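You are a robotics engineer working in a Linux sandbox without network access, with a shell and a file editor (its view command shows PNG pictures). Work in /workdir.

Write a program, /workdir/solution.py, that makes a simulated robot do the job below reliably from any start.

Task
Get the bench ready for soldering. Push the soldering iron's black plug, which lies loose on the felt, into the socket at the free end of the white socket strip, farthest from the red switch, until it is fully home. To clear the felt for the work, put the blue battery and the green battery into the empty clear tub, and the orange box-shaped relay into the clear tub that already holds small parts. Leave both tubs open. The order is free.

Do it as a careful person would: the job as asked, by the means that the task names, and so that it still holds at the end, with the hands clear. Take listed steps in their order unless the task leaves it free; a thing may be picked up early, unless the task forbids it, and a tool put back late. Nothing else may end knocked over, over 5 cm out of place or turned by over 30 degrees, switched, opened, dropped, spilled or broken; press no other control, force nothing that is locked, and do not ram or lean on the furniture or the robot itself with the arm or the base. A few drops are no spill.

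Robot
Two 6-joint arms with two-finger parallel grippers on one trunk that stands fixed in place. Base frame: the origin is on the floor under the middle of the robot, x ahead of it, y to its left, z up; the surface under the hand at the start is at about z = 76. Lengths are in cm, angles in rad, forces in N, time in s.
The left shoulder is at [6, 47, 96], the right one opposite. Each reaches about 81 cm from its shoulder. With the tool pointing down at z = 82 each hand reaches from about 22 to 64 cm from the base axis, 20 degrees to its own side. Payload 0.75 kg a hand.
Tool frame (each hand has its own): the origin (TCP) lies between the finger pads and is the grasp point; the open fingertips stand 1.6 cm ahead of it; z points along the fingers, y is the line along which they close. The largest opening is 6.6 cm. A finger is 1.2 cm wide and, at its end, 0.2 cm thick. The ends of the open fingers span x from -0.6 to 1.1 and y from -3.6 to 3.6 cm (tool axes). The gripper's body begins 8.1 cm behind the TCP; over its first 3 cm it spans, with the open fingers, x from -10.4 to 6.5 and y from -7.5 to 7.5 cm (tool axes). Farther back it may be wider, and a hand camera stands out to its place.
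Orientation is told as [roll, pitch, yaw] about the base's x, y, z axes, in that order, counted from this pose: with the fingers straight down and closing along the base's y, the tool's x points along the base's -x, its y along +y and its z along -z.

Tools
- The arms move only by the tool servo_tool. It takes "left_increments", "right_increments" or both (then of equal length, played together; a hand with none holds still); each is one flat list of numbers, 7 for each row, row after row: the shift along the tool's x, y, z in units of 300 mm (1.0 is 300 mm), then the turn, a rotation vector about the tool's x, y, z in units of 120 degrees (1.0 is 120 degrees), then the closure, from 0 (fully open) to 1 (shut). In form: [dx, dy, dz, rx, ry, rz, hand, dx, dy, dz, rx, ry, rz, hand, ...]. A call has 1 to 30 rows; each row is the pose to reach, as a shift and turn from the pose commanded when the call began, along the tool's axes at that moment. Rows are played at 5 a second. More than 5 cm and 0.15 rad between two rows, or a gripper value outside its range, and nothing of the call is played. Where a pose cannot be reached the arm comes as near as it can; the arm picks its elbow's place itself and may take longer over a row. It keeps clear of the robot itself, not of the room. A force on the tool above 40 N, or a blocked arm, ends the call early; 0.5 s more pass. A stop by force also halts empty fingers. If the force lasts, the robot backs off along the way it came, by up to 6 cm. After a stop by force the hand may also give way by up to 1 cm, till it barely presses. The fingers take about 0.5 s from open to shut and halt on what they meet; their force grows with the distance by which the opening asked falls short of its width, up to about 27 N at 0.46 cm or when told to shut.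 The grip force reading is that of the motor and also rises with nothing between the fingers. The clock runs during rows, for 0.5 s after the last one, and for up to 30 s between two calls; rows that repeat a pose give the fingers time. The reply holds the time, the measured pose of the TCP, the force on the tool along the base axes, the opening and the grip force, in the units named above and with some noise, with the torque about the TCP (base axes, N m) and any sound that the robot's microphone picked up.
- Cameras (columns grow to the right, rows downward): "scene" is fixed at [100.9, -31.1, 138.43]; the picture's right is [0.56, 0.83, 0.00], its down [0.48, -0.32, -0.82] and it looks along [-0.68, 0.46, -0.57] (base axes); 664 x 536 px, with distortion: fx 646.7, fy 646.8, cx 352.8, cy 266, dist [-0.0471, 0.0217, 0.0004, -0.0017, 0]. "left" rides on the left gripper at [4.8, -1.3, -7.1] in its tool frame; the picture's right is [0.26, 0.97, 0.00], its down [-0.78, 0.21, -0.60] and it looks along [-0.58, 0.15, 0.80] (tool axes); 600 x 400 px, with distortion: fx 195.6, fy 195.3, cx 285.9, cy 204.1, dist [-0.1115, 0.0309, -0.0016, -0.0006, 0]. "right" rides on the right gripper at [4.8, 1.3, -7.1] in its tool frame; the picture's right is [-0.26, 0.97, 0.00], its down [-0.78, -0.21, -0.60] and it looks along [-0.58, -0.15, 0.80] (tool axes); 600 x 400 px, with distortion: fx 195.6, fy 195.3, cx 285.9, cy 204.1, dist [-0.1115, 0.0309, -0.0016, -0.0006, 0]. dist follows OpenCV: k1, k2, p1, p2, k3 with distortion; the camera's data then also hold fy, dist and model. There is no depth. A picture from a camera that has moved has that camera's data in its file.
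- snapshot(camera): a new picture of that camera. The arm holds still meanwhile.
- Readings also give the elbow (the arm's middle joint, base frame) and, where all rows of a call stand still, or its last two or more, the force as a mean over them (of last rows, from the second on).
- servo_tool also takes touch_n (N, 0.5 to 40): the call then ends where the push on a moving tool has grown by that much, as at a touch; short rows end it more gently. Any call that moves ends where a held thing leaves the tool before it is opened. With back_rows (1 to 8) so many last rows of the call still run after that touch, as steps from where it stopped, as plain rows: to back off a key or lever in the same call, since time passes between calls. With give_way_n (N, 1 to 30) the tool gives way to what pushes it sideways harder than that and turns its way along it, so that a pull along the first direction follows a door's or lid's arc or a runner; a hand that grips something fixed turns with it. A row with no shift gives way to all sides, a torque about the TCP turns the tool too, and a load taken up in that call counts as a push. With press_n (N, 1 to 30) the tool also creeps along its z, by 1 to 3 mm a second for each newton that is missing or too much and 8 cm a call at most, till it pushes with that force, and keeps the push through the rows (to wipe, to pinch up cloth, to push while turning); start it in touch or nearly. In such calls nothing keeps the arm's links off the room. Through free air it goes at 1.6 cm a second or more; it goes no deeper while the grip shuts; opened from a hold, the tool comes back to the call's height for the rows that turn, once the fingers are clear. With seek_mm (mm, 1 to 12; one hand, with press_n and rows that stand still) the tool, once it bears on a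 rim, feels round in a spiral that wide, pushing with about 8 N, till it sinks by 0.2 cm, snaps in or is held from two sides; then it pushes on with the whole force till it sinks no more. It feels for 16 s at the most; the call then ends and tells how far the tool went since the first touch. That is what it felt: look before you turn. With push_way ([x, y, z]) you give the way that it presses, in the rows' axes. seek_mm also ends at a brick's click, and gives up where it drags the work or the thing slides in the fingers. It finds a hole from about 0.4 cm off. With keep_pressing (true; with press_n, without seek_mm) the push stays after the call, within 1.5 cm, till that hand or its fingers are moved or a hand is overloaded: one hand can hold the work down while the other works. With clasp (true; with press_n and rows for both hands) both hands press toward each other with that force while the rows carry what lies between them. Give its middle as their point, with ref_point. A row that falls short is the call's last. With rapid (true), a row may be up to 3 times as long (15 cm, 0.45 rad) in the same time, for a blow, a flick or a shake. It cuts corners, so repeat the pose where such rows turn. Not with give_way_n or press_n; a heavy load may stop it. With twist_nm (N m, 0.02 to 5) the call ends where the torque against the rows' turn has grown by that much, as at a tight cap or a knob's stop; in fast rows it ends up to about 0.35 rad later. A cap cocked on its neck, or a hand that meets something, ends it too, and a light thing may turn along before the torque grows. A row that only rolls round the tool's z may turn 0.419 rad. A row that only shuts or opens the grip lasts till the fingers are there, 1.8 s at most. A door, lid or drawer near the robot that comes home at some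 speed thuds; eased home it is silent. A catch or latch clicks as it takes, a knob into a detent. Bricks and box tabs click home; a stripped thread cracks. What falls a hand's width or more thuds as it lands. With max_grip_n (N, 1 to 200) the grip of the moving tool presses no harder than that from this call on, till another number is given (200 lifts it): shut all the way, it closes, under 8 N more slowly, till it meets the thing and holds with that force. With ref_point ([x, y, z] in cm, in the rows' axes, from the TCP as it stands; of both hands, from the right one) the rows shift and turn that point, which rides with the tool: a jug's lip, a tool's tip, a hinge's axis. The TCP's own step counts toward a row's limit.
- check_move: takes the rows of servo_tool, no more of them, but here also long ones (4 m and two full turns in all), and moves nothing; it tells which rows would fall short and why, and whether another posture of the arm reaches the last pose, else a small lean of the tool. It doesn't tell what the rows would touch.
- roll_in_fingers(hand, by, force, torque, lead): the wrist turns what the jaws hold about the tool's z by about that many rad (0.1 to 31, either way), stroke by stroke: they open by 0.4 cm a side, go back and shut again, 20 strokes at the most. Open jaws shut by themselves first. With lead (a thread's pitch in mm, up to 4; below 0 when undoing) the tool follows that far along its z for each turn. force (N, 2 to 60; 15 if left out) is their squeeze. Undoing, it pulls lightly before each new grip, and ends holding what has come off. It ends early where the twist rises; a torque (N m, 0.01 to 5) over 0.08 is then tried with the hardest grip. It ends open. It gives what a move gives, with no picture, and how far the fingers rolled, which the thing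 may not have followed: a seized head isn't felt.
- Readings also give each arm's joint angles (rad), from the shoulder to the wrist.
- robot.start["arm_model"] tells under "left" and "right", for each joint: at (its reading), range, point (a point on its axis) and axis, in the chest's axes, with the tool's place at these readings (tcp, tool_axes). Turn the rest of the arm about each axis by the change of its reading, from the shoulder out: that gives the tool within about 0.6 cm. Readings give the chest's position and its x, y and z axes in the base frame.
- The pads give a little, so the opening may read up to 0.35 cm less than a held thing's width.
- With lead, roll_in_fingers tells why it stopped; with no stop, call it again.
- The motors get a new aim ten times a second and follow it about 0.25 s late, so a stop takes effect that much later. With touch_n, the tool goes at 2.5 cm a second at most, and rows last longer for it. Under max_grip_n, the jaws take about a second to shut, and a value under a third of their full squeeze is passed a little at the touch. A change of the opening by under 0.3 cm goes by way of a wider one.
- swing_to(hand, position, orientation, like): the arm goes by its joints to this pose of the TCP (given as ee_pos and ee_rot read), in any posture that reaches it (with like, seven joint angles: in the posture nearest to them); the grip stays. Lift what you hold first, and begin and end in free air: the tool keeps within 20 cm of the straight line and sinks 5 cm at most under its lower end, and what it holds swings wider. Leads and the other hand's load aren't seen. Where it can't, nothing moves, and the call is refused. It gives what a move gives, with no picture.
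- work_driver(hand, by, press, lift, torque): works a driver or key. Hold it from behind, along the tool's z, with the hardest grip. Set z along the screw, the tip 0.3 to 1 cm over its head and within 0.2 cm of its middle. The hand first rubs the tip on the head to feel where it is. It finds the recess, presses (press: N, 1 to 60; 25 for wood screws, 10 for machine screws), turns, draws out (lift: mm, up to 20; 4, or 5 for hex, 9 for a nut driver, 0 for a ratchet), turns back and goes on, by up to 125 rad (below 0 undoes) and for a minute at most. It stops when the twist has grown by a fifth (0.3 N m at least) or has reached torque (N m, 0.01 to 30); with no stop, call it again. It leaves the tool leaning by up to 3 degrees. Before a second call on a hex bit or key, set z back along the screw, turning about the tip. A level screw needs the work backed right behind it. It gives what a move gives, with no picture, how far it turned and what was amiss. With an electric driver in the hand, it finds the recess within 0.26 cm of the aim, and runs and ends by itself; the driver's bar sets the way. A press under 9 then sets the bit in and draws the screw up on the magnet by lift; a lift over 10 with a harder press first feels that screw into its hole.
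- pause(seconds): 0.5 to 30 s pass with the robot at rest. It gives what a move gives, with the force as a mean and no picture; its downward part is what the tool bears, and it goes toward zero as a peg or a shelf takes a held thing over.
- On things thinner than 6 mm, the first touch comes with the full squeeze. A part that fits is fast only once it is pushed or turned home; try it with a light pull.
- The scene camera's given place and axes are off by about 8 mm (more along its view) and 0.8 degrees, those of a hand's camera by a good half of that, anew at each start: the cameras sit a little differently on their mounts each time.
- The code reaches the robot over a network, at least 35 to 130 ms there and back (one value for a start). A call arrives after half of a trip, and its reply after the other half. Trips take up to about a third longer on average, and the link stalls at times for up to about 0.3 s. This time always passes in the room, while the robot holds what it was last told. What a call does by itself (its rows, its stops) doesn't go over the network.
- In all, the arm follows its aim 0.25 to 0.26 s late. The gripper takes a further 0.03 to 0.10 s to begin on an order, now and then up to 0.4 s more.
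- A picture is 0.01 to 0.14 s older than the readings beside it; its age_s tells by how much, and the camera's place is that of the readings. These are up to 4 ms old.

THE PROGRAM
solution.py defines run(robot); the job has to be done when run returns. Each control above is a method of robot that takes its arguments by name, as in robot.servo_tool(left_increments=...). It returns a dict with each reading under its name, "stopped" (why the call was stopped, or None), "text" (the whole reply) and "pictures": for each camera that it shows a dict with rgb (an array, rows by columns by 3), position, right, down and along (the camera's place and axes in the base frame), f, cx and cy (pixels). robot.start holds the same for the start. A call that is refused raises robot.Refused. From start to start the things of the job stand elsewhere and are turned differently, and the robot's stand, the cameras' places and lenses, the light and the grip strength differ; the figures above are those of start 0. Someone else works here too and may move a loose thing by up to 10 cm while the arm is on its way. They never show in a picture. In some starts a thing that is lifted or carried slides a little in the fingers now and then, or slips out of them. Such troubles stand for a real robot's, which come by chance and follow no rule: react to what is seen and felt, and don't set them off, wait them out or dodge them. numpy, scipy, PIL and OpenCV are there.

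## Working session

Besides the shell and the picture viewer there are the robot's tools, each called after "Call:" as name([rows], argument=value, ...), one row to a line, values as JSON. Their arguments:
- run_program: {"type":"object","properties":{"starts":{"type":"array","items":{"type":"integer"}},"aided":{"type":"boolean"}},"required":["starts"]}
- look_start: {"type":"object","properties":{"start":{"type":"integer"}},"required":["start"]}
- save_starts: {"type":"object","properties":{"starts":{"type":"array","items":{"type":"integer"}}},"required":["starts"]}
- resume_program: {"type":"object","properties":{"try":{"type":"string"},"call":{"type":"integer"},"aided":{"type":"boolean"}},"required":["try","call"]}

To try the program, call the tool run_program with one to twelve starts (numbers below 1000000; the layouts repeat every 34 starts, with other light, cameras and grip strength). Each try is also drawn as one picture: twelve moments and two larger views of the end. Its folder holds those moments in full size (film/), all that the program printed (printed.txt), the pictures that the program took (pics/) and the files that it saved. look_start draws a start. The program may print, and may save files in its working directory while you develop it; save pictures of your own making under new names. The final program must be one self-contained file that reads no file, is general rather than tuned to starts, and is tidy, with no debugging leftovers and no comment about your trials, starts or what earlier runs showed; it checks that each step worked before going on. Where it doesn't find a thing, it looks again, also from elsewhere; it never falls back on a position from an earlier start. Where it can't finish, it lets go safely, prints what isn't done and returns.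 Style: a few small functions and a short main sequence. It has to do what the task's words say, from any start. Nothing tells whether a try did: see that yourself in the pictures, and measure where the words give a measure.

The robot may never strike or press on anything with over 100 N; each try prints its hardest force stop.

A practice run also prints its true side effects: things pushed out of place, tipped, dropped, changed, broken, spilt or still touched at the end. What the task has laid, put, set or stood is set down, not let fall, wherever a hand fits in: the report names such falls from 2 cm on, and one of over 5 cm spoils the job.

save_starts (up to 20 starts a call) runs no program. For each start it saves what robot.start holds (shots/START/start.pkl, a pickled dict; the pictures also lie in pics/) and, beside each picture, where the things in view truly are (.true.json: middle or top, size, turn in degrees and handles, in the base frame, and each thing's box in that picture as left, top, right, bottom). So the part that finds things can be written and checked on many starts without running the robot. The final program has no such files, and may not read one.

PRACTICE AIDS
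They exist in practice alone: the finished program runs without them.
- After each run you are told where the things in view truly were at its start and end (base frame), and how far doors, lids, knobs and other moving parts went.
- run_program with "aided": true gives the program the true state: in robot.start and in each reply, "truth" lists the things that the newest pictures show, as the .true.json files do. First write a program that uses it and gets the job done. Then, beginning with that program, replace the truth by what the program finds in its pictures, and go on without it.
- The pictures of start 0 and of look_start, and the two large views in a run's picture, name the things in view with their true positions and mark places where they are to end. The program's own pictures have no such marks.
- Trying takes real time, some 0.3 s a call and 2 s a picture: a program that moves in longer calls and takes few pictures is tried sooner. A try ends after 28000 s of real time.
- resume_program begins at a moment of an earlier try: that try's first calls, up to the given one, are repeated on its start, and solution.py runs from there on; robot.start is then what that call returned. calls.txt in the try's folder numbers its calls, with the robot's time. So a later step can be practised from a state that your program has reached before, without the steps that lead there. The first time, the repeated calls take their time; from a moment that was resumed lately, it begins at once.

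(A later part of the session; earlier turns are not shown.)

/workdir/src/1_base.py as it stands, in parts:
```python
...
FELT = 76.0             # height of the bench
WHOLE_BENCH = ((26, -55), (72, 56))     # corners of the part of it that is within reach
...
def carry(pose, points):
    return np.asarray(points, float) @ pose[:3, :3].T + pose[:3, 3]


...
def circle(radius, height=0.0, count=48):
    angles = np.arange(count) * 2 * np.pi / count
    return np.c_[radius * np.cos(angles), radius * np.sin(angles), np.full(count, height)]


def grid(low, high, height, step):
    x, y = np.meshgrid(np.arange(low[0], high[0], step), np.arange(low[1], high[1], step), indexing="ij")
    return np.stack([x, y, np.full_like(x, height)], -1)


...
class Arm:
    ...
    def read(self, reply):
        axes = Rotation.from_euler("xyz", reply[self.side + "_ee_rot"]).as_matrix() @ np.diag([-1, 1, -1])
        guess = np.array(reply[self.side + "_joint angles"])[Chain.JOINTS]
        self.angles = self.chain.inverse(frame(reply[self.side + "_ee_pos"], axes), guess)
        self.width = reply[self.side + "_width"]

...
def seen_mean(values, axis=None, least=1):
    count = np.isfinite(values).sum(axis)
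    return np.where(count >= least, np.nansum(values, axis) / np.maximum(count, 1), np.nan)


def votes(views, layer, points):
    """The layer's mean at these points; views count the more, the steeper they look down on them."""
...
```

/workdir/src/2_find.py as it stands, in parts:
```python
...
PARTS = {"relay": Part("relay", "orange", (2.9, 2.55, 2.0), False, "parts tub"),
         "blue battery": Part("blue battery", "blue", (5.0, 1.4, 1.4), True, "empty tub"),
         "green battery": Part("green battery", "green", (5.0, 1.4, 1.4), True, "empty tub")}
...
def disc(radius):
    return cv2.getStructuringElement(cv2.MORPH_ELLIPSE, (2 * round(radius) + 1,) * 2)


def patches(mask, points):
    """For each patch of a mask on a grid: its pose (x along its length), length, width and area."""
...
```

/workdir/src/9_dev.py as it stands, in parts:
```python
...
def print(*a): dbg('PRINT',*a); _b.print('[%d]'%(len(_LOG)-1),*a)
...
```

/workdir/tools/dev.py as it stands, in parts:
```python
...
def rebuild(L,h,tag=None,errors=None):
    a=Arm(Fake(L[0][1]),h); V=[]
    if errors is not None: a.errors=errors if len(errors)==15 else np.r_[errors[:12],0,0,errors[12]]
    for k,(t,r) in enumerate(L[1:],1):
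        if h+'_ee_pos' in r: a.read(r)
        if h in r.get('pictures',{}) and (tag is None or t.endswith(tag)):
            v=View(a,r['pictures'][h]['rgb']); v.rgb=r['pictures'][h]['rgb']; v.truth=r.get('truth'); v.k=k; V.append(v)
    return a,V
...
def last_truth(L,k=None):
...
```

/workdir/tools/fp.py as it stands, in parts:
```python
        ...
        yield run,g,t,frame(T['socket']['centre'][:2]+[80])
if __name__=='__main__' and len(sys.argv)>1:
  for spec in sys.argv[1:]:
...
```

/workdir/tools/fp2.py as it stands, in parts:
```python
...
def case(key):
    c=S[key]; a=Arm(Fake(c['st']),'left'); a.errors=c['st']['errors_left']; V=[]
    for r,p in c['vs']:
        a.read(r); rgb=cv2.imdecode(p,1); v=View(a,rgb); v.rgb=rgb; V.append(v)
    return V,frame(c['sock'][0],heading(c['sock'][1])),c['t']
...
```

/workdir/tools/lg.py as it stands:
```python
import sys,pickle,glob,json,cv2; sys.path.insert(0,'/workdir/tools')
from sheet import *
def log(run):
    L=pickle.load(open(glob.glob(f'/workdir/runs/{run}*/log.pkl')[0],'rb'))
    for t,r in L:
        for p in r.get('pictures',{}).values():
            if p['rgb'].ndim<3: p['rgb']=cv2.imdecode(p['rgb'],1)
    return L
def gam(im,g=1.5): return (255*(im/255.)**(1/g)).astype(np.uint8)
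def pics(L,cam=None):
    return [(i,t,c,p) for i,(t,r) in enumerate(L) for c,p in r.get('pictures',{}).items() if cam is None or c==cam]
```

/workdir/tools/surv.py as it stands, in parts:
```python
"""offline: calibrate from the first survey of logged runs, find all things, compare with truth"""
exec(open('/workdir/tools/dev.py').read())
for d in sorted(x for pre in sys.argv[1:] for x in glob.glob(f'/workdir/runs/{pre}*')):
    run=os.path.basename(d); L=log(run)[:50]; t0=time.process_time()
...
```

```bash
cd /workdir && cat src/3_plan.py
```

```text
# ---------------------------------------------------------------- keeping clear

def hand_points(opening):
    """Points on the fingers and on the front of the gripper's body, in the tool's frame."""
    depths = np.arange(1.6, -7.5, -0.7)
    back, front, thick = (np.interp(-depths, (-1.6, 3.5, 7), sizes)
                          for sizes in ((-0.6, -1.2, -1.6), (0.9, 2.0, 3.3), (0.25, 2.2, 3.3)))
    fingers = [np.c_[x, side * (opening / 2 + y), depths]
               for x in (back, (back + front) / 2, front) for y in (0 * thick, thick) for side in (1, -1)]
    body = [(x, y, -8.1) for x in (-3, 0, 3.5) for y in np.linspace(-7.5, 7.5, 9)]
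    cameras = [(x, y, -8.1) for x in (-10.4, -7, 5, 6.5) for y in np.linspace(-3.5, 3.5, 5)]
    return np.concatenate(fingers + [body, cameras])


def from_tub(tub, points, inside=False):
    """Distances of points from a tub's wall, for things meant to be inside it or outside."""
    height = points[..., 2] - FELT
    out = norm(points[..., :2] - tub[:2, 3], axis=-1) - np.interp(height, (0, TUB_HEIGHT), (TUB_FOOT, TUB_RIM))
    return np.maximum(-out if inside else out - 0.3, height - TUB_HEIGHT - 0.2)


def from_strip(socket, points):
    local = carry(inv(socket), points)
    strip = np.max([abs(local[..., 0]) - 4.8, -5.8 - local[..., 1], local[..., 2]], 0)
    other_plug = np.maximum(norm(local[..., :2] - (0, 2 * PITCH), axis=-1) - 3.5, local[..., 2] - 2.7)
    return np.minimum(strip, other_plug)


def from_sleeve(points):
    """Distances of points in the plug's frame from its sleeve and the start of its cord."""
    return norm(points - np.clip(points[..., :1], 1.5, 4.5) * (1, 0, 0) - (0, 0, SLEEVE), axis=-1) - 0.45


def from_body(points):
    """Distances of points in the plug's frame from its body and pins."""
    radii, heights = zip(*PLUG_PROFILE)
    out = norm(points[..., :2], axis=-1) - np.interp(points[..., 2], heights, radii, left=1.2)
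    return np.max([out, points[..., 2] - PLUG_TOP, -points[..., 2]], 0)


class Bench:
    """Where things were last seen, by name."""

    def __init__(self):
        self.places = {}

    def room(self, points, within=None, skip=()):
        """The least distance of the points from the tall things; they may be within one of the tubs."""
        gaps = [9.0]
        for name, pose in self.places.items():
            if name.endswith("tub"):
                gaps.append(from_tub(pose, points, name == within).min())
            elif name == "socket" and name not in skip:
                gaps.append(from_strip(pose, points).min())
            elif name == "plug" and name not in skip:
                local = carry(inv(pose), points)
                gaps.append(min(from_body(local).min(), from_sleeve(local).min()) - 0.2)
        return min(gaps)

    def tub_round(self, pose):
        """The name of the tub in which this pose lies, if any."""
        return next((name for name, tub in self.places.items()
                     if name.endswith("tub") and norm(tub[:2, 3] - pose[:2, 3]) < TUB_FOOT + 0.5), None)


def clutter(views, points):
    """How many of the low points are seen against bare felt in none of the views."""
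    low = points[points[:, 2] < FELT + 2.5]
    felt = np.array([view.at("felt", low) for view in views])
    return np.sum(np.isfinite(felt).any(0) & ~(felt > 0.5).any(0))


def strain(arm, pose):
    """A cost for the posture in which the arm holds this pose; infinite if it cannot."""
    stretch, roll = arm.chain.stretch(pose), abs(arm.roll(pose))
    if not 25 < norm(stretch) <= REACH or roll > 135:
        return np.inf
    pitch = np.arctan2(stretch[2], norm(stretch[:2])) - np.arccos(norm(stretch) / 60.6)     # of the forearm
    bend = np.degrees(np.arcsin(pose[:3, 2] @ np.r_[np.sin(pitch) * stretch[:2] / norm(stretch[:2]), -np.cos(pitch)]))
    if bend < 7:        # the wrist would flip over on its way there
        return np.inf
    return max(0, norm(stretch) - 54.5) / 4 + max(0, 22 - bend) / 6 + (roll / 120) ** 2


# ---------------------------------------------------------------- planning for the small parts

Grasp = namedtuple("Grasp", "cost arm pose held width opening")    # held: the thing's pose in the tool
TIPS = (0, -10, 10, -20, 20)


def corners(part):
    length, width, _ = part.size
    if part.round:
        return np.concatenate([circle(width / 2, end, 8)[:, ::-1] for end in (-length / 2, length / 2)])
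    return np.array(list(itertools.product((-0.5, 0.5), repeat=3))) * part.size


def part_grasps(part, arm, pose, bench, views):
    """Ways to grasp a part, the best first. The relay is taken end to end, as the pins on its side can catch a finger."""
    within, found = bench.tub_round(pose), []
    sides = (0, 90, 180, 270) if part.round else (90, 270)
    for side, along, lean, sideways in itertools.product(sides, (0, -1.1, 1.1), range(-50, 51, 10), TIPS):
        width = part.size[side % 180 == 0]
        if width == part.size[0] and (along or sideways):       # flat faces are taken squarely
            continue
        axes = pointing(bearing(pose[:3, 0]) + side, lean, sideways)
        tool = frame(carry(pose, (along, 0, 0)) - axes @ (0.2, 0, 1.7 - part.size[2] / 2), axes)
        tool = raised(tool, pose[2, 3] - part.size[2] / 2 + 0.1 - carry(tool, hand_points(width))[:, 2].min())
        effort = strain(arm, tool) + abs(along) + abs(lean) / 25 + abs(sideways) / 12
        for spare in (1.6, 1.0) if np.isfinite(effort) else ():
            hand = carry(tool, hand_points(width + spare))
            room = bench.room(hand, within)
            if room > 0.1:
                cost = effort + max(0, 1 - room) * 2.5 + 0.3 * clutter(views, hand) * (within is None) + 1.6 - spare
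                found.append(Grasp(cost, arm, tool, inv(tool) @ pose, width, width + spare))
    return sorted(found, key=lambda grasp: grasp.cost)


def crowding(views, shape, azimuth):
    """The share of a part's place, with the fingers beside it, that is taken by coloured things."""
    if not views:
        return 0
    spots = grid((-2, -1.2), (2.1, 1.3), 0, 0.4).reshape(-1, 3) @ heading(azimuth).T + shape.mean(0)
    return np.nan_to_num(seen_mean(votes(views, "blue", spots) + votes(views, "green", spots)))


def tub_drop(part, grasp, bench, views=()):
    """The tool's pose that sets a held part on its tub's floor, beside what is there; None if there is none."""
    tub, hand, shape = bench.places[part.tub], hand_points(grasp.width + 0.8), carry(grasp.held, corners(part))
    lean = np.degrees(np.arcsin(-grasp.pose[2, 0]))
    best, least = None, np.inf
    tips = itertools.product(TIPS + (-30, 30), TIPS) if part.round else [(0, 0)]       # a box is set down level
    for azimuth, (tip, sideways) in itertools.product(range(-180, 180, 20), tips):
        axes = pointing(azimuth, lean + tip, sideways)
        tool = frame(tub[:3, 3] - axes @ grasp.held[:3, 3], axes)
        tool = raised(tool, FELT + 0.25 - carry(tool, np.r_[shape, hand])[:, 2].min())
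        effort = strain(grasp.arm, tool) + abs(tip) / 10 + abs(sideways) / (15 if grasp.width < part.size[0] else 8)
        for along, across in itertools.product((0, -0.6, 0.6), (0, -1.3, 1.3)) if effort < least else ():
            shifted = frame(heading(azimuth) @ (along, across, 0)) @ tool
            above = raised(shifted, 0 if part.tub == "empty tub" else 2)
            room = min(bench.room(carry(above, hand), part.tub), bench.room(carry(above, shape), part.tub) + 0.2)
            cost = effort + max(0, 0.9 - room) * 4 + 6 * crowding(views, carry(shifted, shape), azimuth)
            if room > 0.1 and cost < least and np.isfinite(strain(grasp.arm, shifted)):
                best, least = shifted, cost
    return best


def felt_drop(part, grasp, bench, views):
    """The tool's pose that lays a held part on bare felt, as near to its tub as may be."""
    spots, hand = grid((33, -20), (52, 30), 0, 2.0).reshape(-1, 3), hand_points(grasp.opening)
    axes, tub = (grasp.pose @ grasp.held)[:3, :3], bench.places[part.tub]
    for spot in sorted(spots, key=lambda spot: norm(spot[:2] - tub[:2, 3]) + 0.3 * spot[0]):
        ground = np.concatenate([circle(radius, FELT) for radius in (1, 2.5, 4)]) + spot
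        if bench.room(ground) > 2.5 and seen_mean(votes(views, "felt", ground)) > 0.97:
            for twist in (0, -30, 30, -60, 60):
                tool = frame((*spot[:2], FELT + part.size[2] / 2), heading(twist) @ axes) @ inv(grasp.held)
                if strain(grasp.arm, tool) < 1 and bench.room(carry(tool, hand)) > 2:
                    return tool
    raise Setback("there is no way to its tub")


def plan_stowing(part, arms, pose, bench, views):
    """The best grasp for a part, and whether it serves to put the part into its tub."""
    grasps = sorted((grasp for arm in arms for grasp in part_grasps(part, arm, pose, bench, views)[:16]),
                    key=lambda grasp: grasp.cost)
    if not grasps:
        raise Setback("neither hand gets at it")
    for grasp in grasps:
        if grasp.cost < grasps[0].cost + 2.5 and grasp.width < TUB_FOOT and tub_drop(part, grasp, bench) is not None:
            return grasp, True
    return grasps[0], False


# ---------------------------------------------------------------- planning for the plug

Grip = namedtuple("Grip", "pose width cost")     # pose: the tool's, in the plug's frame
PLUG_WIDTH, SLEEVE_WIDTH, PLUG_OPENING = 3.35, 0.95, 5.4


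def body_grips(leans):
    """Grips that hold the plug's body and leave its sleeve free."""
    for azimuth, lean in itertools.product(range(-180, 180, 6), leans):
        tool = frame((0, 0, 3.15), pointing(azimuth, lean))
        room = min(from_sleeve(carry(tool @ frame((0, 0, -back)), hand_points(opening))).min()
                   for opening, back in ((3.4, 0), (4.4, 0), (PLUG_OPENING, 0), (PLUG_OPENING, 0.35)))
        if room > 0.15:
            yield Grip(tool, PLUG_WIDTH, max(0, 0.7 - room) * 2 + np.clip(lean - 35, 0, 24) / 8)


def sleeve_grips():
    """Grips on the plug's stiff sleeve. They serve to shift it or to stand it up."""
    places = ((2.85, 0.7, 1), (3.4, 0.7, 2.5), (2.85, 1.15, 3))     # along the sleeve, how far short of it, cost
    for (along, short, cost), roll, side, lean in itertools.product(places, range(-180, 180, 12), (0, 180), range(-60, 61, 12)):
        tool = frame((along, 0, SLEEVE), turn([np.radians(roll), 0, 0]) @ pointing(side, lean)) @ frame((-0.15, 0, -short))
        room = min(from_body(carry(tool, hand_points(opening))).min() for opening in (SLEEVE_WIDTH, 3))
        if room > 0.15:
            yield Grip(tool, SLEEVE_WIDTH, cost + max(0, 0.5 - room) * 2 + side / 360)


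def room_for(grip, plug, bench):
    """The room that the hand has on its way to a grip on the plug, opened no more than it must be."""
    hand = np.concatenate([carry(plug @ grip.pose @ frame((0, 0, -back)), hand_points(width + 1))
                           for back, width in ((0, grip.width), (2, grip.width), (3.5, PLUG_WIDTH))])
    return min(bench.room(hand, skip=("plug",)), 2 * (hand[:, 2].min() - FELT))


def grip_cost(arm, grip, plug, bench):
    cost = strain(arm, plug @ grip.pose)
    if np.isfinite(cost):
        room = room_for(grip, plug, bench)
        cost += max(0, 1.4 - room) * 2 if room > 0.1 else np.inf
    return cost


def seatings(arm, bench):
    """The grips with which the arm can bring the plug into the socket: cost, grip and the plug's pose there."""
    ways = []
    for grip, half_turn in itertools.product(body_grips(range(24, 51, 3)), (0, 180)):
        seat = bench.places["socket"] @ frame(axes=heading(half_turn))
        cost = grip.cost + 0.5 * (half_turn > 0) + max(strain(arm, raised(seat, height) @ grip.pose) for height in (0, 3))
        hand = carry(raised(seat, -1) @ grip.pose, hand_points(OPEN))
        if np.isfinite(cost) and bench.room(hand, skip=("plug", "socket")) > 0.6:
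            ways.append((cost, grip, seat))
    return sorted(ways, key=lambda way: way[0])


def plan_plugging(arm, plug, ways, bench):
    """The best of the ways for a plug at this pose; its cost is infinite if none works."""
    best = np.inf, None, None
    for cost, grip, seat in ways:
        twist = np.degrees(norm(turn_of(seat @ inv(plug))))
        cost += (twist / 70) ** 2
        if twist < 150 and cost < best[0]:
            cost += grip_cost(arm, grip, plug, bench)
            if cost < best[0]:
                best = cost, grip, seat
    return best


def places_to_stand(arm, plug, ways, bench, views):
    """Poses on bare felt near the plug, the best first, each with the cost of going there and of plugging in from there."""
    middle, yaw = (plug @ PLUG_MIDDLE)[:3, 3], bearing(plug[:3, 0])
    shifts = np.concatenate([circle(radius, count=count) for radius, count in ((0, 1), (4, 8), (8, 12), (12, 16))])
    stands = []
    for shift, twist in itertools.product(shifts, (0, -25, 25, -50, 50)):
        stand = frame((*(middle + shift)[:2], FELT), heading(yaw + twist))
        likely = between(raised(plug, FELT - plug[2, 3]), stand, 0.85, 0.5)     # the cord pulls it part of the way back
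        ground = carry(stand, np.r_[circle(2.5), circle(1.0, count=8)])
        bare = np.mean((votes(views, "felt", ground) > 0.5) | (norm(ground[:, :2] - middle[:2], axis=1) < 4.5))
        if bare > 0.85 and bench.room(carry(stand, np.r_[PLUG_BODY, PLUG_SLEEVE]), skip=("plug",)) > 1.5:
            later = min(plan_plugging(arm, likely, ways, bench)[0], norm(stand[:2, 3] - arm.chain.shoulder[:2]) / 4)
            stands.append((later + norm(shift) / 7 + abs(twist) / 50, stand))
    return sorted(stands, key=lambda option: option[0])


def eased(stand, grip):
    """The standing pose, tipped as far as needed to keep the hand from lying flat, and the angle of that."""
    along = (stand @ grip.pose)[:3, 2]
    axis, excess = np.cross(along, (0, 0, -1)), max(0, np.arccos(np.clip(-along[2], -1, 1)) - np.radians(48))
    return frame(stand[:3, 3], turn(axis / (norm(axis) + 1e-9) * excess) @ stand[:3, :3]), np.degrees(excess)


def plan_shifting(arms, plug, ways, bench, views):
    """A small move that stands the plug where it is easier to plug in from: cost, arm, grip and the new pose."""
    picks = [(grip.cost + grip_cost(arm, grip, plug, bench), arm, grip)
             for grip in (*body_grips(range(0, 100, 9)), *sleeve_grips()) for arm in arms]
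    picks = sorted((pick for pick in picks if np.isfinite(pick[0])), key=lambda pick: pick[0])
    best = np.inf, None, None, None
    for (later, stand), (cost, arm, grip) in itertools.product(places_to_stand(arms[0], plug, ways, bench, views), picks):
        stand, excess = eased(stand, grip)
        cost += later + excess / 4
        if cost < best[0]:
            cost += grip_cost(arm, grip, stand, bench)
            if cost < best[0]:
                best = cost, arm, grip, stand
    return best
```

```bash
cd /workdir && cat src/4_act.py; cat src/9_dev.py; cat tools/dev.py
```

```text
# ---------------------------------------------------------------- looking

class Worker:
    """The two arms and what is known of the bench."""

    def __init__(self, robot):
        self.arms = self.left, self.right = Arm(robot, "left"), Arm(robot, "right")
        self.bench, self.busy, self.survey, self.seatings = Bench(), self.left, None, None

    def use(self, arm):
        """Gets the other arm out of this one's way."""
        if self.busy is not arm:
            self.other(arm).park()
            self.busy = arm
        return arm

    def other(self, arm):
        return self.right if arm is self.left else self.left

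    def find(self, name, views, region):
        if name in PARTS:
            return find_part(PARTS[name], views, region)
        if name in TUBS:
            return find_tub(name, views, region, self.bench.places)
        if name == "plug" and "socket" in self.bench.places:
            return find_plug(views, region, self.bench)
        return self.bench.places.get("socket", find_strip(views))

    def look_round(self):
        """Surveys the whole bench and notes where things are; the first time, it calibrates the arms."""
        views = [view for arm in (self.other(self.busy), self.busy) for view in survey(self.use(arm))]
        if self.survey is None:
            calibrate(self.arms, views)
        self.survey = views
        for name in ("socket", "plug", *TUBS, *PARTS):
            pose = self.find(name, views, WHOLE_BENCH)
            if pose is not None:
                self.bench.places[name] = pose

    def place_of(self, name):
        """Where a thing was last seen; if nowhere, both arms look for it."""
        if name not in self.bench.places:
            self.look_round()
        if name not in self.bench.places:
            raise Setback(f"the {name} is nowhere to be seen")
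        return self.bench.places[name]

    def locate(self, name, arm=None):
        """Finds a thing afresh near its last place, looking closely first, then from higher up."""
        spot = self.place_of(name)
        arm = self.use(arm or min(self.arms, key=lambda arm: norm(arm.chain.shoulder - spot[:3, 3])))
        for distance, swings, radius in ((15, (-28, 0, 28), 9), (27, (-30, 0, 30), 20), (15, (-40, 0, 40), 9)):
            views = arm.look_over(spot, distance, swings, spread=0.25 * (name == "plug"))
            pose = self.find(name, views, around(spot, radius))
            if pose is not None:
                self.bench.places[name] = pose
                if distance == 15 and norm(pose[:2, 3] - spot[:2, 3]) < 4:
                    return pose, views
                spot = pose
        del self.bench.places[name]
        raise Setback(f"the {name} is not where it was")


# ---------------------------------------------------------------- handling

def lower(arm, goal, step=0.35):
    """Goes down to the goal in small steps, but no farther once it is held back. Returns what is left."""
    left = arm.pose[2, 3] - goal[2, 3]
    for height in np.arange(left - step, -step, -step).clip(0):
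        arm.move(raised(goal, height), push=0)
        before, left = left, arm.pose[2, 3] - goal[2, 3]
        if left - height > 0.5 and before - left < step / 2:
            break
    return left


def shut_on(arm, width):
    arm.grip(0)
    if abs(arm.width - width + 0.1) > 0.5:
        found = arm.width
        arm.grip(min(OPEN, max(found, width) + 1.2))
        raise Setback(f"the fingers shut to {found:.1f} cm, not to {width:.1f}")


def check_hold(arm):
    if not arm.holding:
        raise Setback("it has slipped out of the fingers")


def let_go(arm, opening):
    """Takes the push off what the hand has set down, and opens."""
    arm.move(arm.pose, push=0)
    arm.grip(min(opening, OPEN))


def set_down(arm, goal, feel=1.5):
    """Lowers what the hand holds until it rests, feeling for that over the last part of the way, and lets go."""
    arm.travel(raised(goal, TUB_HEIGHT + 1.5))
    arm.settle(raised(goal, TUB_HEIGHT + 1), 0.3, 2)
    check_hold(arm)
    arm.move(raised(goal, feel), pace=0.6)
    lower(arm, goal)
    let_go(arm, arm.width + 1.0)


@contextmanager
def putting_back(arm):
    """After a setback, what the hand still holds goes back to the place where it was taken."""
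    place = arm.pose @ arm.held
    try:
        yield
    except Setback:
        if arm.holding:
            set_down(arm, place @ inv(arm.held))
        raise


# ---------------------------------------------------------------- the small parts

def pick_part(part, grasp):
    arm, pose = grasp.arm, grasp.pose @ grasp.held
    arm.grip(grasp.opening)
    latest = find_part(part, [arm.look_at(pose[:3, 3], grasp.pose[:3, :3], 6)], around(pose, 5))
    if latest is None or norm(latest[:2, 3] - pose[:2, 3]) > 0.8 or abs(latest[:3, 0] @ pose[:3, 1]) > 0.25:
        raise Setback("it has moved")
    arm.move(raised(grasp.pose, 7))
    arm.settle(raised(grasp.pose, 4), 0.25, 3)
    arm.move(raised(grasp.pose, 2.3), pace=0.6)
    if lower(arm, grasp.pose) > 0.6:
        raise Setback("the fingers met something on their way down")
    arm.grip(grasp.width + 0.6)
    arm.move(grasp.pose, push=2)
    shut_on(arm, grasp.width)
    arm.held = grasp.held


def put_in_tub(worker, part, grasp, views):
    """Carries the held part to its tub, makes sure that the tub is still there, and sets the part down in it."""
    arm = grasp.arm
    for _ in range(3):
        tub, drop = worker.bench.places[part.tub], tub_drop(part, grasp, worker.bench, views)
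        if drop is None:
            break
        latest = worker.find(part.tub, [arm.look_at(tub[:3, 3] + (0, 0, 4), drop[:3, :3], 8)], around(tub, 3))
        check_hold(arm)
        if latest is not None and norm(latest[:2, 3] - tub[:2, 3]) < 0.7:
            return set_down(arm, drop, feel=3.6)
        views = worker.locate(part.tub, arm)[1]
    raise Setback(f"the hand does not get into the {part.tub}")


def stow(worker, part):
    """Takes a part to its tub, or to where it can be taken better. Returns True once it is seen lying in the tub."""
    bench = worker.bench
    tub, tub_views = worker.locate(part.tub)
    if lies_in(part, tub, tub_views):
        return True
    pose, views = worker.locate(part.name)
    grasp, direct = plan_stowing(part, worker.arms, pose, bench, views)
    halfway = None if direct else felt_drop(part, grasp, bench, worker.survey)
    worker.use(grasp.arm)
    pick_part(part, grasp)
    with putting_back(grasp.arm):
        if direct:
            put_in_tub(worker, part, grasp, tub_views)
        else:
            set_down(grasp.arm, halfway)
            bench.places[part.name] = halfway @ grasp.held
    return False


# ---------------------------------------------------------------- the plug

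# Where the pins are set down in turn: how far short of the holes (pressed, they slide away from the shoulder),
# how far aside, and turned on by how many degrees (the cord may twist the plug back between the pads).
AIMS = ((0.1, 0, 0), (0.1, 0, 0), (0.1, 0, 5), (0.2, 0, 1), (0, 0, 1), (0.1, 0, 9), (0.1, 0.12, 2), (0.1, -0.12, 2),
        (0.2, 0, 6), (0.3, 0, 0), (0.1, 0, -5), (0.15, 0.25, 0), (0.15, -0.25, 0))


def measure_socket(worker):
    """Finds the socket exactly, from postures like the one for plugging in, and the grips that serve there."""
    socket = worker.place_of("socket")
    for distance in (13, 9):
        views = worker.use(worker.left).look_over(socket @ frame((0, 2.5, 0)), distance, (-15, 0, 20))
        socket = find_socket(views, socket)
        if socket is None:
            del worker.bench.places["socket"]
            raise Setback("the socket's rings are not where they should be")
    worker.bench.places["socket"] = socket
    worker.seatings = seatings(worker.left, worker.bench)


def plug_in_socket(worker):
    """The plug's pose if its pins are in the socket, else None."""
    socket = worker.bench.places["socket"]
    views = worker.use(worker.left).look_over(socket, 9, (-30, 0, 30))
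    plug, score = best_plug(views, [socket @ frame((0, 0, -depth), heading(half_turn))
                                    for depth in (0.6, PIN) for half_turn in (0, 180)])
    x, y, z = carry(inv(socket), plug[:3, 3])
    return plug if score > 0.5 and np.hypot(x, y) < 0.4 and z < -0.25 else None


def pick_plug(arm, plug, grip, views, bench):
    """Grasps the plug, looking at it again on the way."""
    spare = 1 + np.clip(2 * room_for(grip, plug, bench) - 1, 0, 1)
    arm.grip(PLUG_WIDTH + spare)
    arm.travel(plug @ grip.pose @ frame((0, 0, -7)))
    for back in (7, 3.5):
        arm.settle(plug @ grip.pose @ frame((0, 0, -back)), 0.3, 2)
        views = views + [arm.look()]
        latest, share = fit_plug(views[-1:], plug, (0.3, 0.05, 0.05))
        if share < 0.5 or norm(latest[:3, 3] - plug[:3, 3]) > 0.8:
            raise Setback("it has moved")
        plug = fit_plug(views, plug, searches=(3, 2))[0]
    arm.grip(grip.width + spare)
    arm.settle(plug @ grip.pose @ frame((0, 0, -2.5)), 0.2, 2)
    arm.move(plug @ grip.pose @ frame((0, 0, -1)), pace=0.7)
    arm.settle(plug @ grip.pose, 0.15, 4)
    shut_on(arm, grip.width)
    arm.held = frame((0, (inv(grip.pose) - inv(arm.pose) @ plug)[1, 3], 0)) @ inv(arm.pose) @ plug     # the pads centre it


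def measure_held(arm):
    """The plug's pose in the tool, from a new picture: it may have slid or swung between the pads."""
    check_hold(arm)
    view, best, most = arm.look(), None, 0.6
    for x, z, swing in itertools.product((0, -0.5, 0.5), (0, -0.5, 0.5), (0, -0.25, 0.25)):
        pose, share = fit_plug([view], view.tool @ nudge([x, 0, z, 0, swing, 0]) @ arm.held, (0.4, 0.12, 0.01), (8, 5, 3, 2))
        if share > most:
            best, most = pose, share
        if most > 0.85:
            break
    if best is None:
        raise Setback("it does not sit in the fingers as it should")
    arm.held = inv(view.tool) @ best
    return arm.held


def shift(arm, stand):
    """Lifts the held plug just clear and stands it on its pins at a place nearby."""
    goal = stand @ inv(arm.held)
    with putting_back(arm):
        arm.move(raised(arm.pose, 1 + 2.5 * (1 - (arm.pose @ arm.held)[2, 2])), pace=0.5)
        arm.move(raised(goal, max(1, arm.pose[2, 3] - goal[2, 3])), pace=0.7)
        check_hold(arm)
        arm.move(raised(goal, 1), pace=0.7)
    lower(arm, raised(goal, -0.2))


def hover(arm, goal):
    """Comes down step by step to just above the goal, until the hand is exactly over it."""
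    for height in (1.0, 0.7, 0.5, 0.4, 0.35, 0.3, 0.3, 0.3):
        arm.move(raised(goal, height))
        if height < 0.5 and norm((arm.pose - goal)[:2, 3]) < 0.08:
            break


def pins_enter(arm, aim):
    """Sets the pins down lightly with the plug at this pose. Do they sink in? If not, they are lifted again."""
    arm.move(raised(aim, 1.4) @ inv(arm.held))
    goal = aim @ inv(measure_held(arm))
    hover(arm, goal)
    arm.move(raised(goal, -0.1), pace=0.25, push=0)
    arm.move(raised(goal, -1.0), pace=0.3, push=0)
    if arm.pose[2, 3] < goal[2, 3] - 0.27:
        return True
    arm.move(raised(goal, 0.8), push=0)
    return False


def insert(arm, seat):
    """Feels for the holes with the pins and slides them in as far as the fingers allow."""
    toward_shoulder = heading(bearing(arm.chain.shoulder - seat[:3, 3]))
    onward = np.sign(turn_of(seat @ inv(arm.pose @ arm.held))[2])
    aims = (frame(toward_shoulder @ (short, across, 0)) @ seat @ frame(axes=heading(onward * twist))
            for short, across, twist in AIMS)
    with putting_back(arm):
        arm.travel(raised(seat, 2) @ inv(measure_held(arm)))
        if not any(pins_enter(arm, aim) for aim in aims):
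            raise Setback("the pins do not find the holes")
    arm.move(raised(seat, -1.2) @ inv(arm.held), push=9)


def draw_back(arm):
    """Lets the plug go and draws the fingers away from it."""
    let_go(arm, arm.width + 2)
    arm.move(arm.pose @ frame((0, 0, -5.5)), pace=0.7)


def push_home(arm, socket, gap):
    """Pushes on the middle of the plug's top with the shut fingertips."""
    top = carry(socket, (0, 0, PLUG_TOP - PIN))
    ways = [pointing(bearing(top - arm.chain.shoulder), lean) for lean in range(20, 60, 3)]
    tip = min((frame(top - axes @ (0.7, 0, 1.6), axes) for axes in ways), key=lambda tip: strain(arm, tip) - tip[2, 0])
    arm.grip(0)
    arm.travel(raised(tip, 3))
    hover(arm, raised(tip, gap))
    arm.move(tip, pace=0.3, push=0)
    for push in (20, 25):
        arm.move(raised(tip, -0.2), push=push)
        if arm.pose[2, 3] < tip[2, 3] + 0.2:
            break
    arm.move(raised(tip, 3), push=0)


def plug_in(worker):
    """Does the next thing that the plug needs. Returns True once it is seen to be fully home."""
    bench = worker.bench
    if worker.seatings is None:
        measure_socket(worker)
    elif (plug := plug_in_socket(worker)) is not None:
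        bench.places["plug"] = plug
        gap = plug[2, 3] + PIN - bench.places["socket"][2, 3]
        if gap < 0.15:
            return True
        push_home(worker.left, bench.places["socket"], gap)
        return False
    plug, views = worker.locate("plug", worker.left)
    cost, grip, seat = plan_plugging(worker.left, plug, worker.seatings, bench)
    other_cost, arm, other_grip, stand = plan_shifting(worker.arms, plug, worker.seatings, bench, views + worker.survey) \
        if cost > 5 else (np.inf, None, None, None)
    if np.isinf(min(cost, other_cost)):
        raise Setback("neither hand gets at it")
    if cost <= other_cost + 1:
        arm, stand = worker.left, None
    pick_plug(worker.use(arm), plug, grip if stand is None else other_grip, views, bench)
    if stand is None:
        insert(arm, seat)
    else:
        shift(arm, stand)
        bench.places["plug"] = stand
    draw_back(arm)
    return False


# ---------------------------------------------------------------- the job

def clear_hand(arm, park=False):
    """Lets go of what the hand holds, lifts it away from the bench and opens it."""
    for _ in range(3):
        with suppress(Setback):
            if arm.holding:
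                let_go(arm, arm.width + 1.2)
            arm.rise(TRAVEL)
            arm.grip(OPEN)
            arm.recover()
            if park:
                arm.park()
            return


def see_to(worker, name, steps):
    """Takes steps toward one item of the job until it is seen to be done."""
    for _ in range(steps):
        try:
            if plug_in(worker) if name == "plug" else stow(worker, PARTS[name]):
                return True
        except Setback as setback:
            print(f"{name}: {setback}")
        clear_hand(worker.busy)
    return False


def run(robot):
    worker = Worker(robot)
    clear_hand(worker.busy, park=True)
    left_to_do = [*PARTS, "plug"]
    for steps in (5, 10):
        left_to_do = [name for name in left_to_do if not see_to(worker, name, steps)]
    clear_hand(worker.busy, park=True)
    print("Not done: " + ", ".join(left_to_do) if left_to_do else "The bench is ready.")


# ======== development only
import pickle as _pk, builtins as _b, traceback as _tb
_LOG=[]; _f=open('dbg.txt','w'); _T={}
np.set_printoptions(precision=2,suppress=True,linewidth=200)
def dbg(*a): _b.print('[%d]'%(len(_LOG)-1),*a,file=_f,flush=True)
def print(*a): dbg('PRINT',*a); _b.print('[%d]'%(len(_LOG)-1),*a)
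def _sh(p):
    if isinstance(p,np.ndarray) and p.shape==(4,4): return str(p[:3,3])+' y%.1f t%.1f'%(bearing(p[:3,0]),np.degrees(np.arccos(min(1,abs(p[2,2])))))
    if isinstance(p,dict): return {k:_sh(v) for k,v in p.items()}
    if isinstance(p,Grip): return 'grip w%.1f az%.0f lean%.0f'%(p.width,bearing(p.pose[:3,2]),np.degrees(np.arccos(-p.pose[2,2])))
    if isinstance(p,Grasp): return 'c%.1f %s %s w%.1f o%.1f'%(p.cost,p.arm.side,_sh(p.pose),p.width,p.opening)
    if isinstance(p,tuple): return ' '.join(str(_sh(v)) for v in p)
    if isinstance(p,float): return round(float(p),2)
    if isinstance(p,list): return 'list%d'%len(p)
    if isinstance(p,Arm): return p.side
    return p
class _R:
    def __init__(s,r): s.r=r; s.start=r.start; s.Refused=r.Refused; _LOG.append(('start',dict(r.start)))
    def __getattr__(s,n):
        def f(**k):
            r=getattr(s.r,n)(**k); d=dict(r); d['args']=k; d['pictures']={c:dict(q,rgb=cv2.imencode('.png',q['rgb'])[1]) for c,q in r.get('pictures',{}).items()}; _LOG.append((n+' '+'/'.join(x.name for x in _tb.extract_stack()[:-1] if x.name in _names),d))
            for t in d.get('truth',[]): _T[t['name'],t['centre'][0]>99]=t
            return r
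        return f
_names={'survey','locate','pick_part','put_in_tub','set_down','measure_socket','plug_in_socket','pick_plug','insert','measure_held','push_home','hover','lower','let_go','shift','grip','draw_back','clear_hand','putting_back'}
def _true(n):
    for t,r in _LOG[::-1]:
        if 'truth' in r: return [(x['centre'],x['yaw'],x.get('tilt')) for x in r['truth'] if n in x['name']]
def _wrap(name,true=None):
    f=globals()[name]
    def g(*a,**k):
        r=f(*a,**k); dbg(name,a[0].name if isinstance(a[0],Part) else a[0] if isinstance(a[0],str) else '',_sh(r),'TRUE %s'%_true(true(a)) if true and _true('x') is not None else ''); return r
    globals()[name]=g
_wrap('find_part',lambda a:'power relay' if a[0].name=='relay' else 'battery'); _wrap('find_tub',lambda a:'spare tub' if a[0]=='empty tub' else 'parts tub'); _wrap('find_plug',lambda a:'iron plug')
for _n in ('find_strip','find_socket','lower','lies_in','tub_drop','felt_drop','plan_stowing','plan_shifting','plug_in_socket'): _wrap(_n)
_fp=fit_plug; _FIT=[0,0,0]; _mh=measure_held
def measure_held(arm):
    _FIT[1:]=0,0; h0=arm.held
    try: return _mh(arm)
    finally: p=arm.pose@arm.held; dbg('held',_sh(p),'slid',carry(arm.held,(0,0,2.3))-carry(h0,(0,0,2.3)),np.degrees(turn_of(arm.held@inv(h0))).round(0),'share %.2f/%d'%(_FIT[2],_FIT[1]),'c',carry(p,(.8,0,2.1)),'TRUE',_true('iron plug'))
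def fit_plug(*a,**k):
    r=_fp(*a,**k)
    _FIT[:]=[r[1],_FIT[1]+1,max(r[1],_FIT[2])]
    if not any(x.name in('best_plug','measure_held') for x in _tb.extract_stack()) and len(a[0])>1: dbg('fit_plug',len(a[0]),_sh(r),'zaxis',np.degrees(r[0][:2,2]),'c',carry(r[0],(.8,0,2.1)),'TRUE',_true('iron plug'))
    return r
_cal=calibrate
def calibrate(arms,v):
    _cal(arms,v)
    for arm in arms: dbg('cal',arm.side,np.degrees(arm.errors[:6]),arm.errors[6:9],np.degrees(arm.errors[9:12]),arm.errors[12:]); _LOG[0][1]['errors_'+arm.side]=arm.errors
_pp=plan_plugging
def plan_plugging(*a):
    r=_pp(*a)
    if not any(x.name=='plan_shifting' for x in _tb.extract_stack()): dbg('plan_plugging',_sh(r))
    return r
_bp=best_plug
def best_plug(*a):
    r=_bp(*a); dbg('  best_plug',_sh(r),'zaxis',np.degrees(r[0][:2,2]),'TRUE',_true('iron plug')); return r
_mv=Arm.move
def _move(s,goal,*a,**k):
    _mv(s,goal,*a,**k); p=s.pose; r=_LOG[-1][1]
    dbg('   mv',_LOG[-1][0][11:],goal[:3,3],'err',p[:3,3]-goal[:3,3],np.degrees(turn_of(p@inv(goal))).round(1),'F',r[s.side+'_ft_force'],'w',s.width)
Arm.move=_move
_run=run
_ONLY=globals().get('ONLY')
_see=see_to
def see_to(w,name,steps): return True if _ONLY and name not in _ONLY else _see(w,name,steps)
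def run(robot):
    try: _run(_R(robot))
    finally: _pk.dump(_LOG,open('log.pkl','wb'))
"""offline helpers: load src parts, rebuild arms/views from logs"""
import sys,glob,time,os; sys.path[:0]=['/workdir/tools']
from lg import log,pics,gam,sheet,lab,named,load,truth,pickle
for f in sorted(glob.glob('/workdir/src/[0-8]*.py')): exec(compile(open(f).read(),f,'exec'))
np.set_printoptions(precision=2,suppress=True,linewidth=190)
class Fake:
    def __init__(s,st): s.start=st
def rebuild(L,h,tag=None,errors=None):
    a=Arm(Fake(L[0][1]),h); V=[]
    if errors is not None: a.errors=errors if len(errors)==15 else np.r_[errors[:12],0,0,errors[12]]
    for k,(t,r) in enumerate(L[1:],1):
        if h+'_ee_pos' in r: a.read(r)
        if h in r.get('pictures',{}) and (tag is None or t.endswith(tag)):
            v=View(a,r['pictures'][h]['rgb']); v.rgb=r['pictures'][h]['rgb']; v.truth=r.get('truth'); v.k=k; V.append(v)
    return a,V
def tr(T,n): return [np.array(t['centre']+[t['yaw']]) for t in T if t['name']==n]
def last_truth(L,k=None):
    T={}
    for t,r in L[:k]:
        for x in r.get('truth',[]):
            key=x['name']
            if key=='penlight battery':
                key+=str(min(range(2),key=lambda i: norm(np.subtract(T[key+str(i)]['centre'],x['centre'])) if key+str(i) in T else 2.5))
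            if key=='socket' and key in T and T[key]['centre'][1]<x['centre'][1]: continue
            T[key]=x
    return T
def dataset(starts,run='012'):
    for s in starts:
        L=log('%s_start%d'%(run,s)); D={'s':s,'L':L}
        for h in ('left','right'):
            a,V=rebuild(L,h,None,pickle.load(open('/workdir/view/err_012_%d.pkl'%s,'rb'))[h=='right'] if run=='012' else L[0][1]['errors_'+h]); D[h]=a
            for tag in ('survey','locate','look_at_socket'): D[h,tag]=[v for v in V if L[v.k][0].endswith(tag)]
        yield D
def true_plug(t):
    R=heading(t['yaw']-90); return frame(np.array(t['centre'])-R@(0.8,0,2.1),R)
def draw_plug(v,pose,box=(170,60,430,300),z=3,search=3,g=1.8):
    x0,y0,x1,y1=box; im=cv2.resize(gam(v.rgb,g)[y0:y1,x0:x1],None,fx=z,fy=z,interpolation=cv2.INTER_CUBIC)
    def pt(p): return (int(round((p[0]-x0+.5)*z-.5)),int(round((p[1]-y0+.5)*z-.5)))
    if pose is not None:
        P,N,E=plug_edges(v,pose,search)
        for p,e in zip(v.pixels(carry(pose,P)),E):
            cv2.circle(im,pt(p),1,(0,255,255),-1)
            if np.isfinite(e[0]): cv2.circle(im,pt(e),1,(255,255,0),-1)
        for p in v.pixels(carry(pose,[(0,.95,0),(0,-.95,0)])): cv2.circle(im,pt(p),3,(0,255,0),1)
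    return im
```

```bash
cd /workdir && cat > tools/relay.py <<'EOF'
"""offline: list relay candidates from the survey (with logged calibration)"""
exec(open('/workdir/tools/dev.py').read())
def cands(part, views, region):
    length, width, height = part.size
    points = grid(*region, FELT + height / 2, 0.12)
    mask = np.uint8(votes(views, part.colour, points) > 0.55)
    mask = cv2.morphologyEx(cv2.morphologyEx(mask, cv2.MORPH_CLOSE, disc(1)), cv2.MORPH_OPEN, disc(3))
    out=[]
    for pose, long, wide, area in patches(mask, points):
        dark = seen_mean(votes(views, "dark", carry(pose, circle(1.0) * (length / 2 + 1, width / 2 + 1, 0))))
        misfit = 0.6 * (abs(long - 1.05 * length) + abs(wide - 1.05 * width)) + 1 - area / (long * wide) + dark
        out.append((misfit,pose[0,3],pose[1,3],long,wide,area/(long*wide),dark))
    return sorted(out)
if __name__=='__main__':
  for d in sorted(x for pre in sys.argv[1:] for x in glob.glob(f'/workdir/runs/{pre}*')):
    run=os.path.basename(d); L=log(run)[:50]
    if 'errors_left' not in L[0][1]: continue
    V=[v for h in('left','right') for v in rebuild(L,h,'survey',L[0][1]['errors_'+h])[1]]
    T=last_truth(L); t=np.array(T['power relay']['centre'][:2])
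    C=cands(PARTS['relay'],V,WHOLE_BENCH)
    print(run,t,' | '.join(('*' if norm(np.array(c[1:3])-t)<1.5 else '')+'%.2f @%.0f,%.0f %.1fx%.1f f%.2f d%.2f'%c for c in C[:3] if c[0]<1.6),flush=True)
    del L,V
EOF
time python tools/relay.py 027 026 024
```

```text
Traceback (most recent call last):
  File "/workdir/tools/relay.py", line 19, in <module>
    T=last_truth(L); t=np.array(T['power relay']['centre'][:2])
                                ~^^^^^^^^^^^^^^^
KeyError: 'power relay'

real	0m1.428s
user	0m1.400s
sys	0m0.178s
```

```bash
cd /workdir && cat > /tmp/a.py <<'EOF'
exec(open('/workdir/tools/dev.py').read())
for run in ['027_start168','027_start197','027_start202']:
    L=log(run)
    print(run,len(L))
    for k,(t,r) in enumerate(L[:70]):
        x=[(q['name'],q['centre']) for q in r.get('truth',[]) if 'relay' in q['name']]
        if x: print(k,t,x)
    del L
EOF
python /tmp/a.py | head -60
```

```text
027_start168 156
0 start [('orange power relay', [49.4, -31.3, 77.0]), ('blue relay', [49.1, -11.1, 78.3])]
1 servo_tool clear_hand/grip [('orange power relay', [49.4, -31.3, 77.0]), ('blue relay', [49.1, -11.1, 78.3])]
2 servo_tool clear_hand [('orange power relay', [49.4, -31.3, 77.0]), ('blue relay', [49.1, -11.1, 78.3])]
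3 servo_tool measure_socket [('orange power relay', [49.4, -31.3, 77.0]), ('blue relay', [49.1, -11.1, 78.3])]
4 servo_tool measure_socket/survey [('orange power relay', [49.4, -31.3, 77.0]), ('blue relay', [49.1, -11.1, 78.3])]
5 snapshot measure_socket/survey [('orange power relay', [49.4, -31.3, 77.0]), ('blue relay', [49.1, -11.1, 78.3])]
6 servo_tool measure_socket/survey [('orange power relay', [49.4, -31.3, 77.0]), ('blue relay', [49.1, -11.1, 78.3])]
7 snapshot measure_socket/survey [('orange power relay', [49.4, -31.3, 77.0]), ('blue relay', [49.1, -11.1, 78.3])]
8 servo_tool measure_socket/survey [('orange power relay', [49.4, -31.3, 77.0]), ('blue relay', [49.1, -11.1, 78.3])]
9 snapshot measure_socket/survey [('orange power relay', [49.4, -31.3, 77.0]), ('blue relay', [49.1, -11.1, 78.3])]
10 servo_tool measure_socket/survey [('orange power relay', [49.4, -31.3, 77.0]), ('blue relay', [49.1, -11.1, 78.3])]
11 snapshot measure_socket/survey [('orange power relay', [49.4, -31.3, 77.0]), ('blue relay', [49.1, -11.1, 78.3])]
12 servo_tool measure_socket/survey [('orange power relay', [49.4, -31.3, 77.0]), ('blue relay', [49.1, -11.1, 78.3])]
13 snapshot measure_socket/survey [('orange power relay', [49.4, -31.3, 77.0]), ('blue relay', [49.1, -11.1, 78.3])]
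14 servo_tool measure_socket/survey [('orange power relay', [49.4, -31.3, 77.0]), ('blue relay', [49.1, -11.1, 78.3])]
15 snapshot measure_socket/survey [('orange power relay', [49.4, -31.3, 77.0]), ('blue relay', [49.1, -11.1, 78.3])]
16 servo_tool measure_socket/survey [('orange power relay', [49.4, -31.3, 77.0]), ('blue relay', [49.1, -11.1, 78.3])]
17 snapshot measure_socket/survey [('orange power relay', [49.4, -31.3, 77.0]), ('blue relay', [49.1, -11.1, 78.3])]
18 servo_tool measure_socket/survey [('orange power relay', [49.4, -31.3, 77.0]), ('blue relay', [49.1, -11.1, 78.3])]
19 snapshot measure_socket/survey [('orange power relay', [49.4, -31.3, 77.0]), ('blue relay', [49.1, -11.1, 78.3])]
20 servo_tool measure_socket/survey [('orange power relay', [49.4, -31.3, 77.0]), ('blue relay', [49.1, -11.1, 78.3])]
21 snapshot measure_socket/survey [('orange power relay', [49.4, -31.3, 77.0]), ('blue relay', [49.1, -11.1, 78.3])]
22 servo_tool measure_socket/survey [('orange power relay', [49.4, -31.3, 77.0]), ('blue relay', [49.1, -11.1, 78.3])]
23 snapshot measure_socket/survey [('orange power relay', [49.4, -31.3, 77.0]), ('blue relay', [49.1, -11.1, 78.3])]
24 servo_tool measure_socket/survey [('orange power relay', [49.4, -31.3, 77.0]), ('blue relay', [49.1, -11.1, 78.3])]
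25 snapshot measure_socket/survey [('orange power relay', [49.4, -31.3, 77.0]), ('blue relay', [49.1, -11.1, 78.3])]
26 servo_tool measure_socket [('orange power relay', [49.4, -31.3, 77.0])]
27 servo_tool measure_socket/survey [('orange power relay', [49.4, -31.3, 77.0])]
28 snapshot measure_socket/survey [('orange power relay', [49.4, -31.3, 77.0])]
29 servo_tool measure_socket/survey [('orange power relay', [49.4, -31.3, 77.0])]
30 snapshot measure_socket/survey [('orange power relay', [49.4, -31.3, 77.0])]
31 servo_tool measure_socket/survey [('orange power relay', [49.4, -31.3, 77.0])]
32 snapshot measure_socket/survey [('orange power relay', [49.4, -31.3, 77.0])]
33 servo_tool measure_socket/survey [('orange power relay', [49.4, -31.3, 77.0]), ('blue relay', [49.1, -11.1, 78.3])]
34 snapshot measure_socket/survey [('orange power relay', [49.4, -31.3, 77.0]), ('blue relay', [49.1, -11.1, 78.3])]
35 servo_tool measure_socket/survey [('orange power relay', [49.4, -31.3, 77.0]), ('blue relay', [49.1, -11.1, 78.3])]
36 snapshot measure_socket/survey [('orange power relay', [49.4, -31.3, 77.0]), ('blue relay', [49.1, -11.1, 78.3])]
37 servo_tool measure_socket/survey [('orange power relay', [49.4, -31.3, 77.0]), ('blue relay', [49.1, -11.1, 78.3])]
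38 snapshot measure_socket/survey [('orange power relay', [49.4, -31.3, 77.0]), ('blue relay', [49.1, -11.1, 78.3])]
39 servo_tool measure_socket/survey [('orange power relay', [49.4, -31.3, 77.0]), ('blue relay', [49.1, -11.1, 78.3])]
40 snapshot measure_socket/survey [('orange power relay', [49.4, -31.3, 77.0]), ('blue relay', [49.1, -11.1, 78.3])]
41 servo_tool measure_socket/survey [('orange power relay', [49.4, -31.3, 77.0]), ('blue relay', [49.1, -11.1, 78.3])]
42 snapshot measure_socket/survey [('orange power relay', [49.4, -31.3, 77.0]), ('blue relay', [49.1, -11.1, 78.3])]
43 servo_tool measure_socket/survey [('orange power relay', [49.4, -31.3, 77.0]), ('blue relay', [49.1, -11.1, 78.3])]
44 snapshot measure_socket/survey [('orange power relay', [49.4, -31.3, 77.0]), ('blue relay', [49.1, -11.1, 78.3])]
45 servo_tool measure_socket/survey [('orange power relay', [49.4, -31.3, 77.0]), ('blue relay', [49.1, -11.1, 78.3])]
46 snapshot measure_socket/survey [('orange power relay', [49.4, -31.3, 77.0]), ('blue relay', [49.1, -11.1, 78.3])]
47 servo_tool measure_socket/survey [('orange power relay', [49.4, -31.3, 77.0]), ('blue relay', [49.1, -11.1, 78.3])]
48 snapshot measure_socket/survey [('orange power relay', [49.4, -31.3, 77.0]), ('blue relay', [49.1, -11.1, 78.3])]
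49 servo_tool measure_socket [('orange power relay', [49.4, -31.3, 77.0])]
50 snapshot measure_socket [('orange power relay', [49.4, -31.3, 77.0])]
51 servo_tool measure_socket [('orange power relay', [49.4, -31.3, 77.0])]
52 snapshot measure_socket [('orange power relay', [49.4, -31.3, 77.0])]
53 servo_tool measure_socket [('orange power relay', [49.4, -31.3, 77.0])]
54 snapshot measure_socket [('orange power relay', [49.4, -31.3, 77.0])]
55 servo_tool measure_socket [('orange power relay', [49.4, -31.3, 77.0])]
56 snapshot measure_socket [('orange power relay', [49.4, -31.3, 77.0])]
57 servo_tool measure_socket [('orange power relay', [49.4, -31.3, 77.0])]
58 snapshot measure_socket [('orange power relay', [49.4, -31.3, 77.0])]Traceback (most recent call last):
  File "/tmp/a.py", line 7, in <module>
    if x: print(k,t,x)
          ~~~~~^^^^^^^
BrokenPipeError: [Errno 32] Broken pipe
```

```bash
cd /workdir && sed -i "s/T\['power relay'\]/T['orange power relay']/" tools/relay.py && time python tools/relay.py 027 026 024 2>&1 | tail -20
```

```text
024_start160 [ 44.5 -26. ] *0.67 @45,-27 3.4x3.2 f0.84 d0.00 | 0.90 @35,-48 3.6x2.4 f0.77 d0.17 | 1.05 @56,-16 2.6x1.6 f0.87 d0.00
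024_start161 [ 53.4 -27.8] *0.73 @54,-28 3.4x3.3 f0.85 d0.00 | 1.28 @57,-15 2.5x1.4 f0.78 d0.00
024_start162 [ 35.6 -13.5] *0.55 @36,-14 3.4x3.0 f0.86 d0.00 | 0.65 @34,-48 3.0x2.2 f0.85 d0.17 | 1.07 @56,-16 2.6x1.4 f0.91 d0.00
024_start163 [39.6 -9. ] *0.69 @41,-9 3.3x3.3 f0.87 d0.00 | 1.28 @57,-15 2.5x1.4 f0.77 d0.00 | 1.48 @36,-47 2.0x1.9 f0.72 d0.15
024_start164 [ 43.5 -30.4] *0.58 @43,-30 3.3x3.1 f0.86 d0.00 | 0.96 @35,-52 2.5x2.0 f0.92 d0.19 | 1.20 @56,-20 2.5x1.4 f0.86 d0.00
024_start165 [ 45.6 -24.6] *0.56 @46,-25 3.5x2.9 f0.86 d0.00 | 0.74 @35,-52 2.8x2.3 f0.85 d0.17 | 1.20 @56,-20 2.5x1.4 f0.86 d0.00
026_start166 [ 38.6 -14. ] *0.56 @39,-14 3.3x3.1 f0.87 d0.00 | 1.22 @56,-16 2.5x1.3 f0.91 d0.00 | 1.25 @35,-47 2.5x1.9 f0.72 d0.17
026_start167 [32.9 -9.6] *0.58 @34,-10 3.5x3.0 f0.90 d0.00 | 1.37 @57,-15 2.4x1.3 f0.84 d0.00
026_start168 [ 49.4 -31.3] *0.49 @49,-31 3.3x2.9 f0.84 d0.00 | 1.06 @56,-15 2.6x1.6 f0.86 d0.00 | 1.26 @35,-46 2.4x2.0 f0.72 d0.21
026_start169 [ 36.2 -22.7] *0.38 @36,-23 3.2x2.9 f0.84 d0.00 | 1.10 @56,-15 2.7x1.5 f0.83 d0.00 | 1.32 @35,-47 2.2x2.2 f0.73 d0.21
027_start168 [ 49.4 -31.3] *0.60 @49,-31 3.4x3.0 f0.79 d0.00 | 1.09 @56,-15 2.6x1.6 f0.83 d0.00 | 1.22 @35,-46 2.4x2.2 f0.69 d0.21
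027_start183 [ 50.4 -22.8] *0.61 @51,-23 3.6x2.9 f0.84 d0.01 | 1.33 @57,-15 2.4x1.4 f0.80 d0.00
027_start197 [39.6 -9. ] 0.61 @36,-47 3.0x2.3 f0.86 d0.20 | *0.83 @41,-9 3.5x3.4 f0.84 d0.00 | 1.20 @57,-15 2.5x1.4 f0.86 d0.00
027_start202 [ 49.4 -31.3] 0.64 @35,-47 2.9x2.3 f0.90 d0.20 | *0.70 @49,-31 3.4x3.1 f0.80 d0.00 | 1.05 @56,-14 2.6x1.6 f0.86 d0.00
real	0m27.010s
user	0m25.214s
sys	0m1.948s
```

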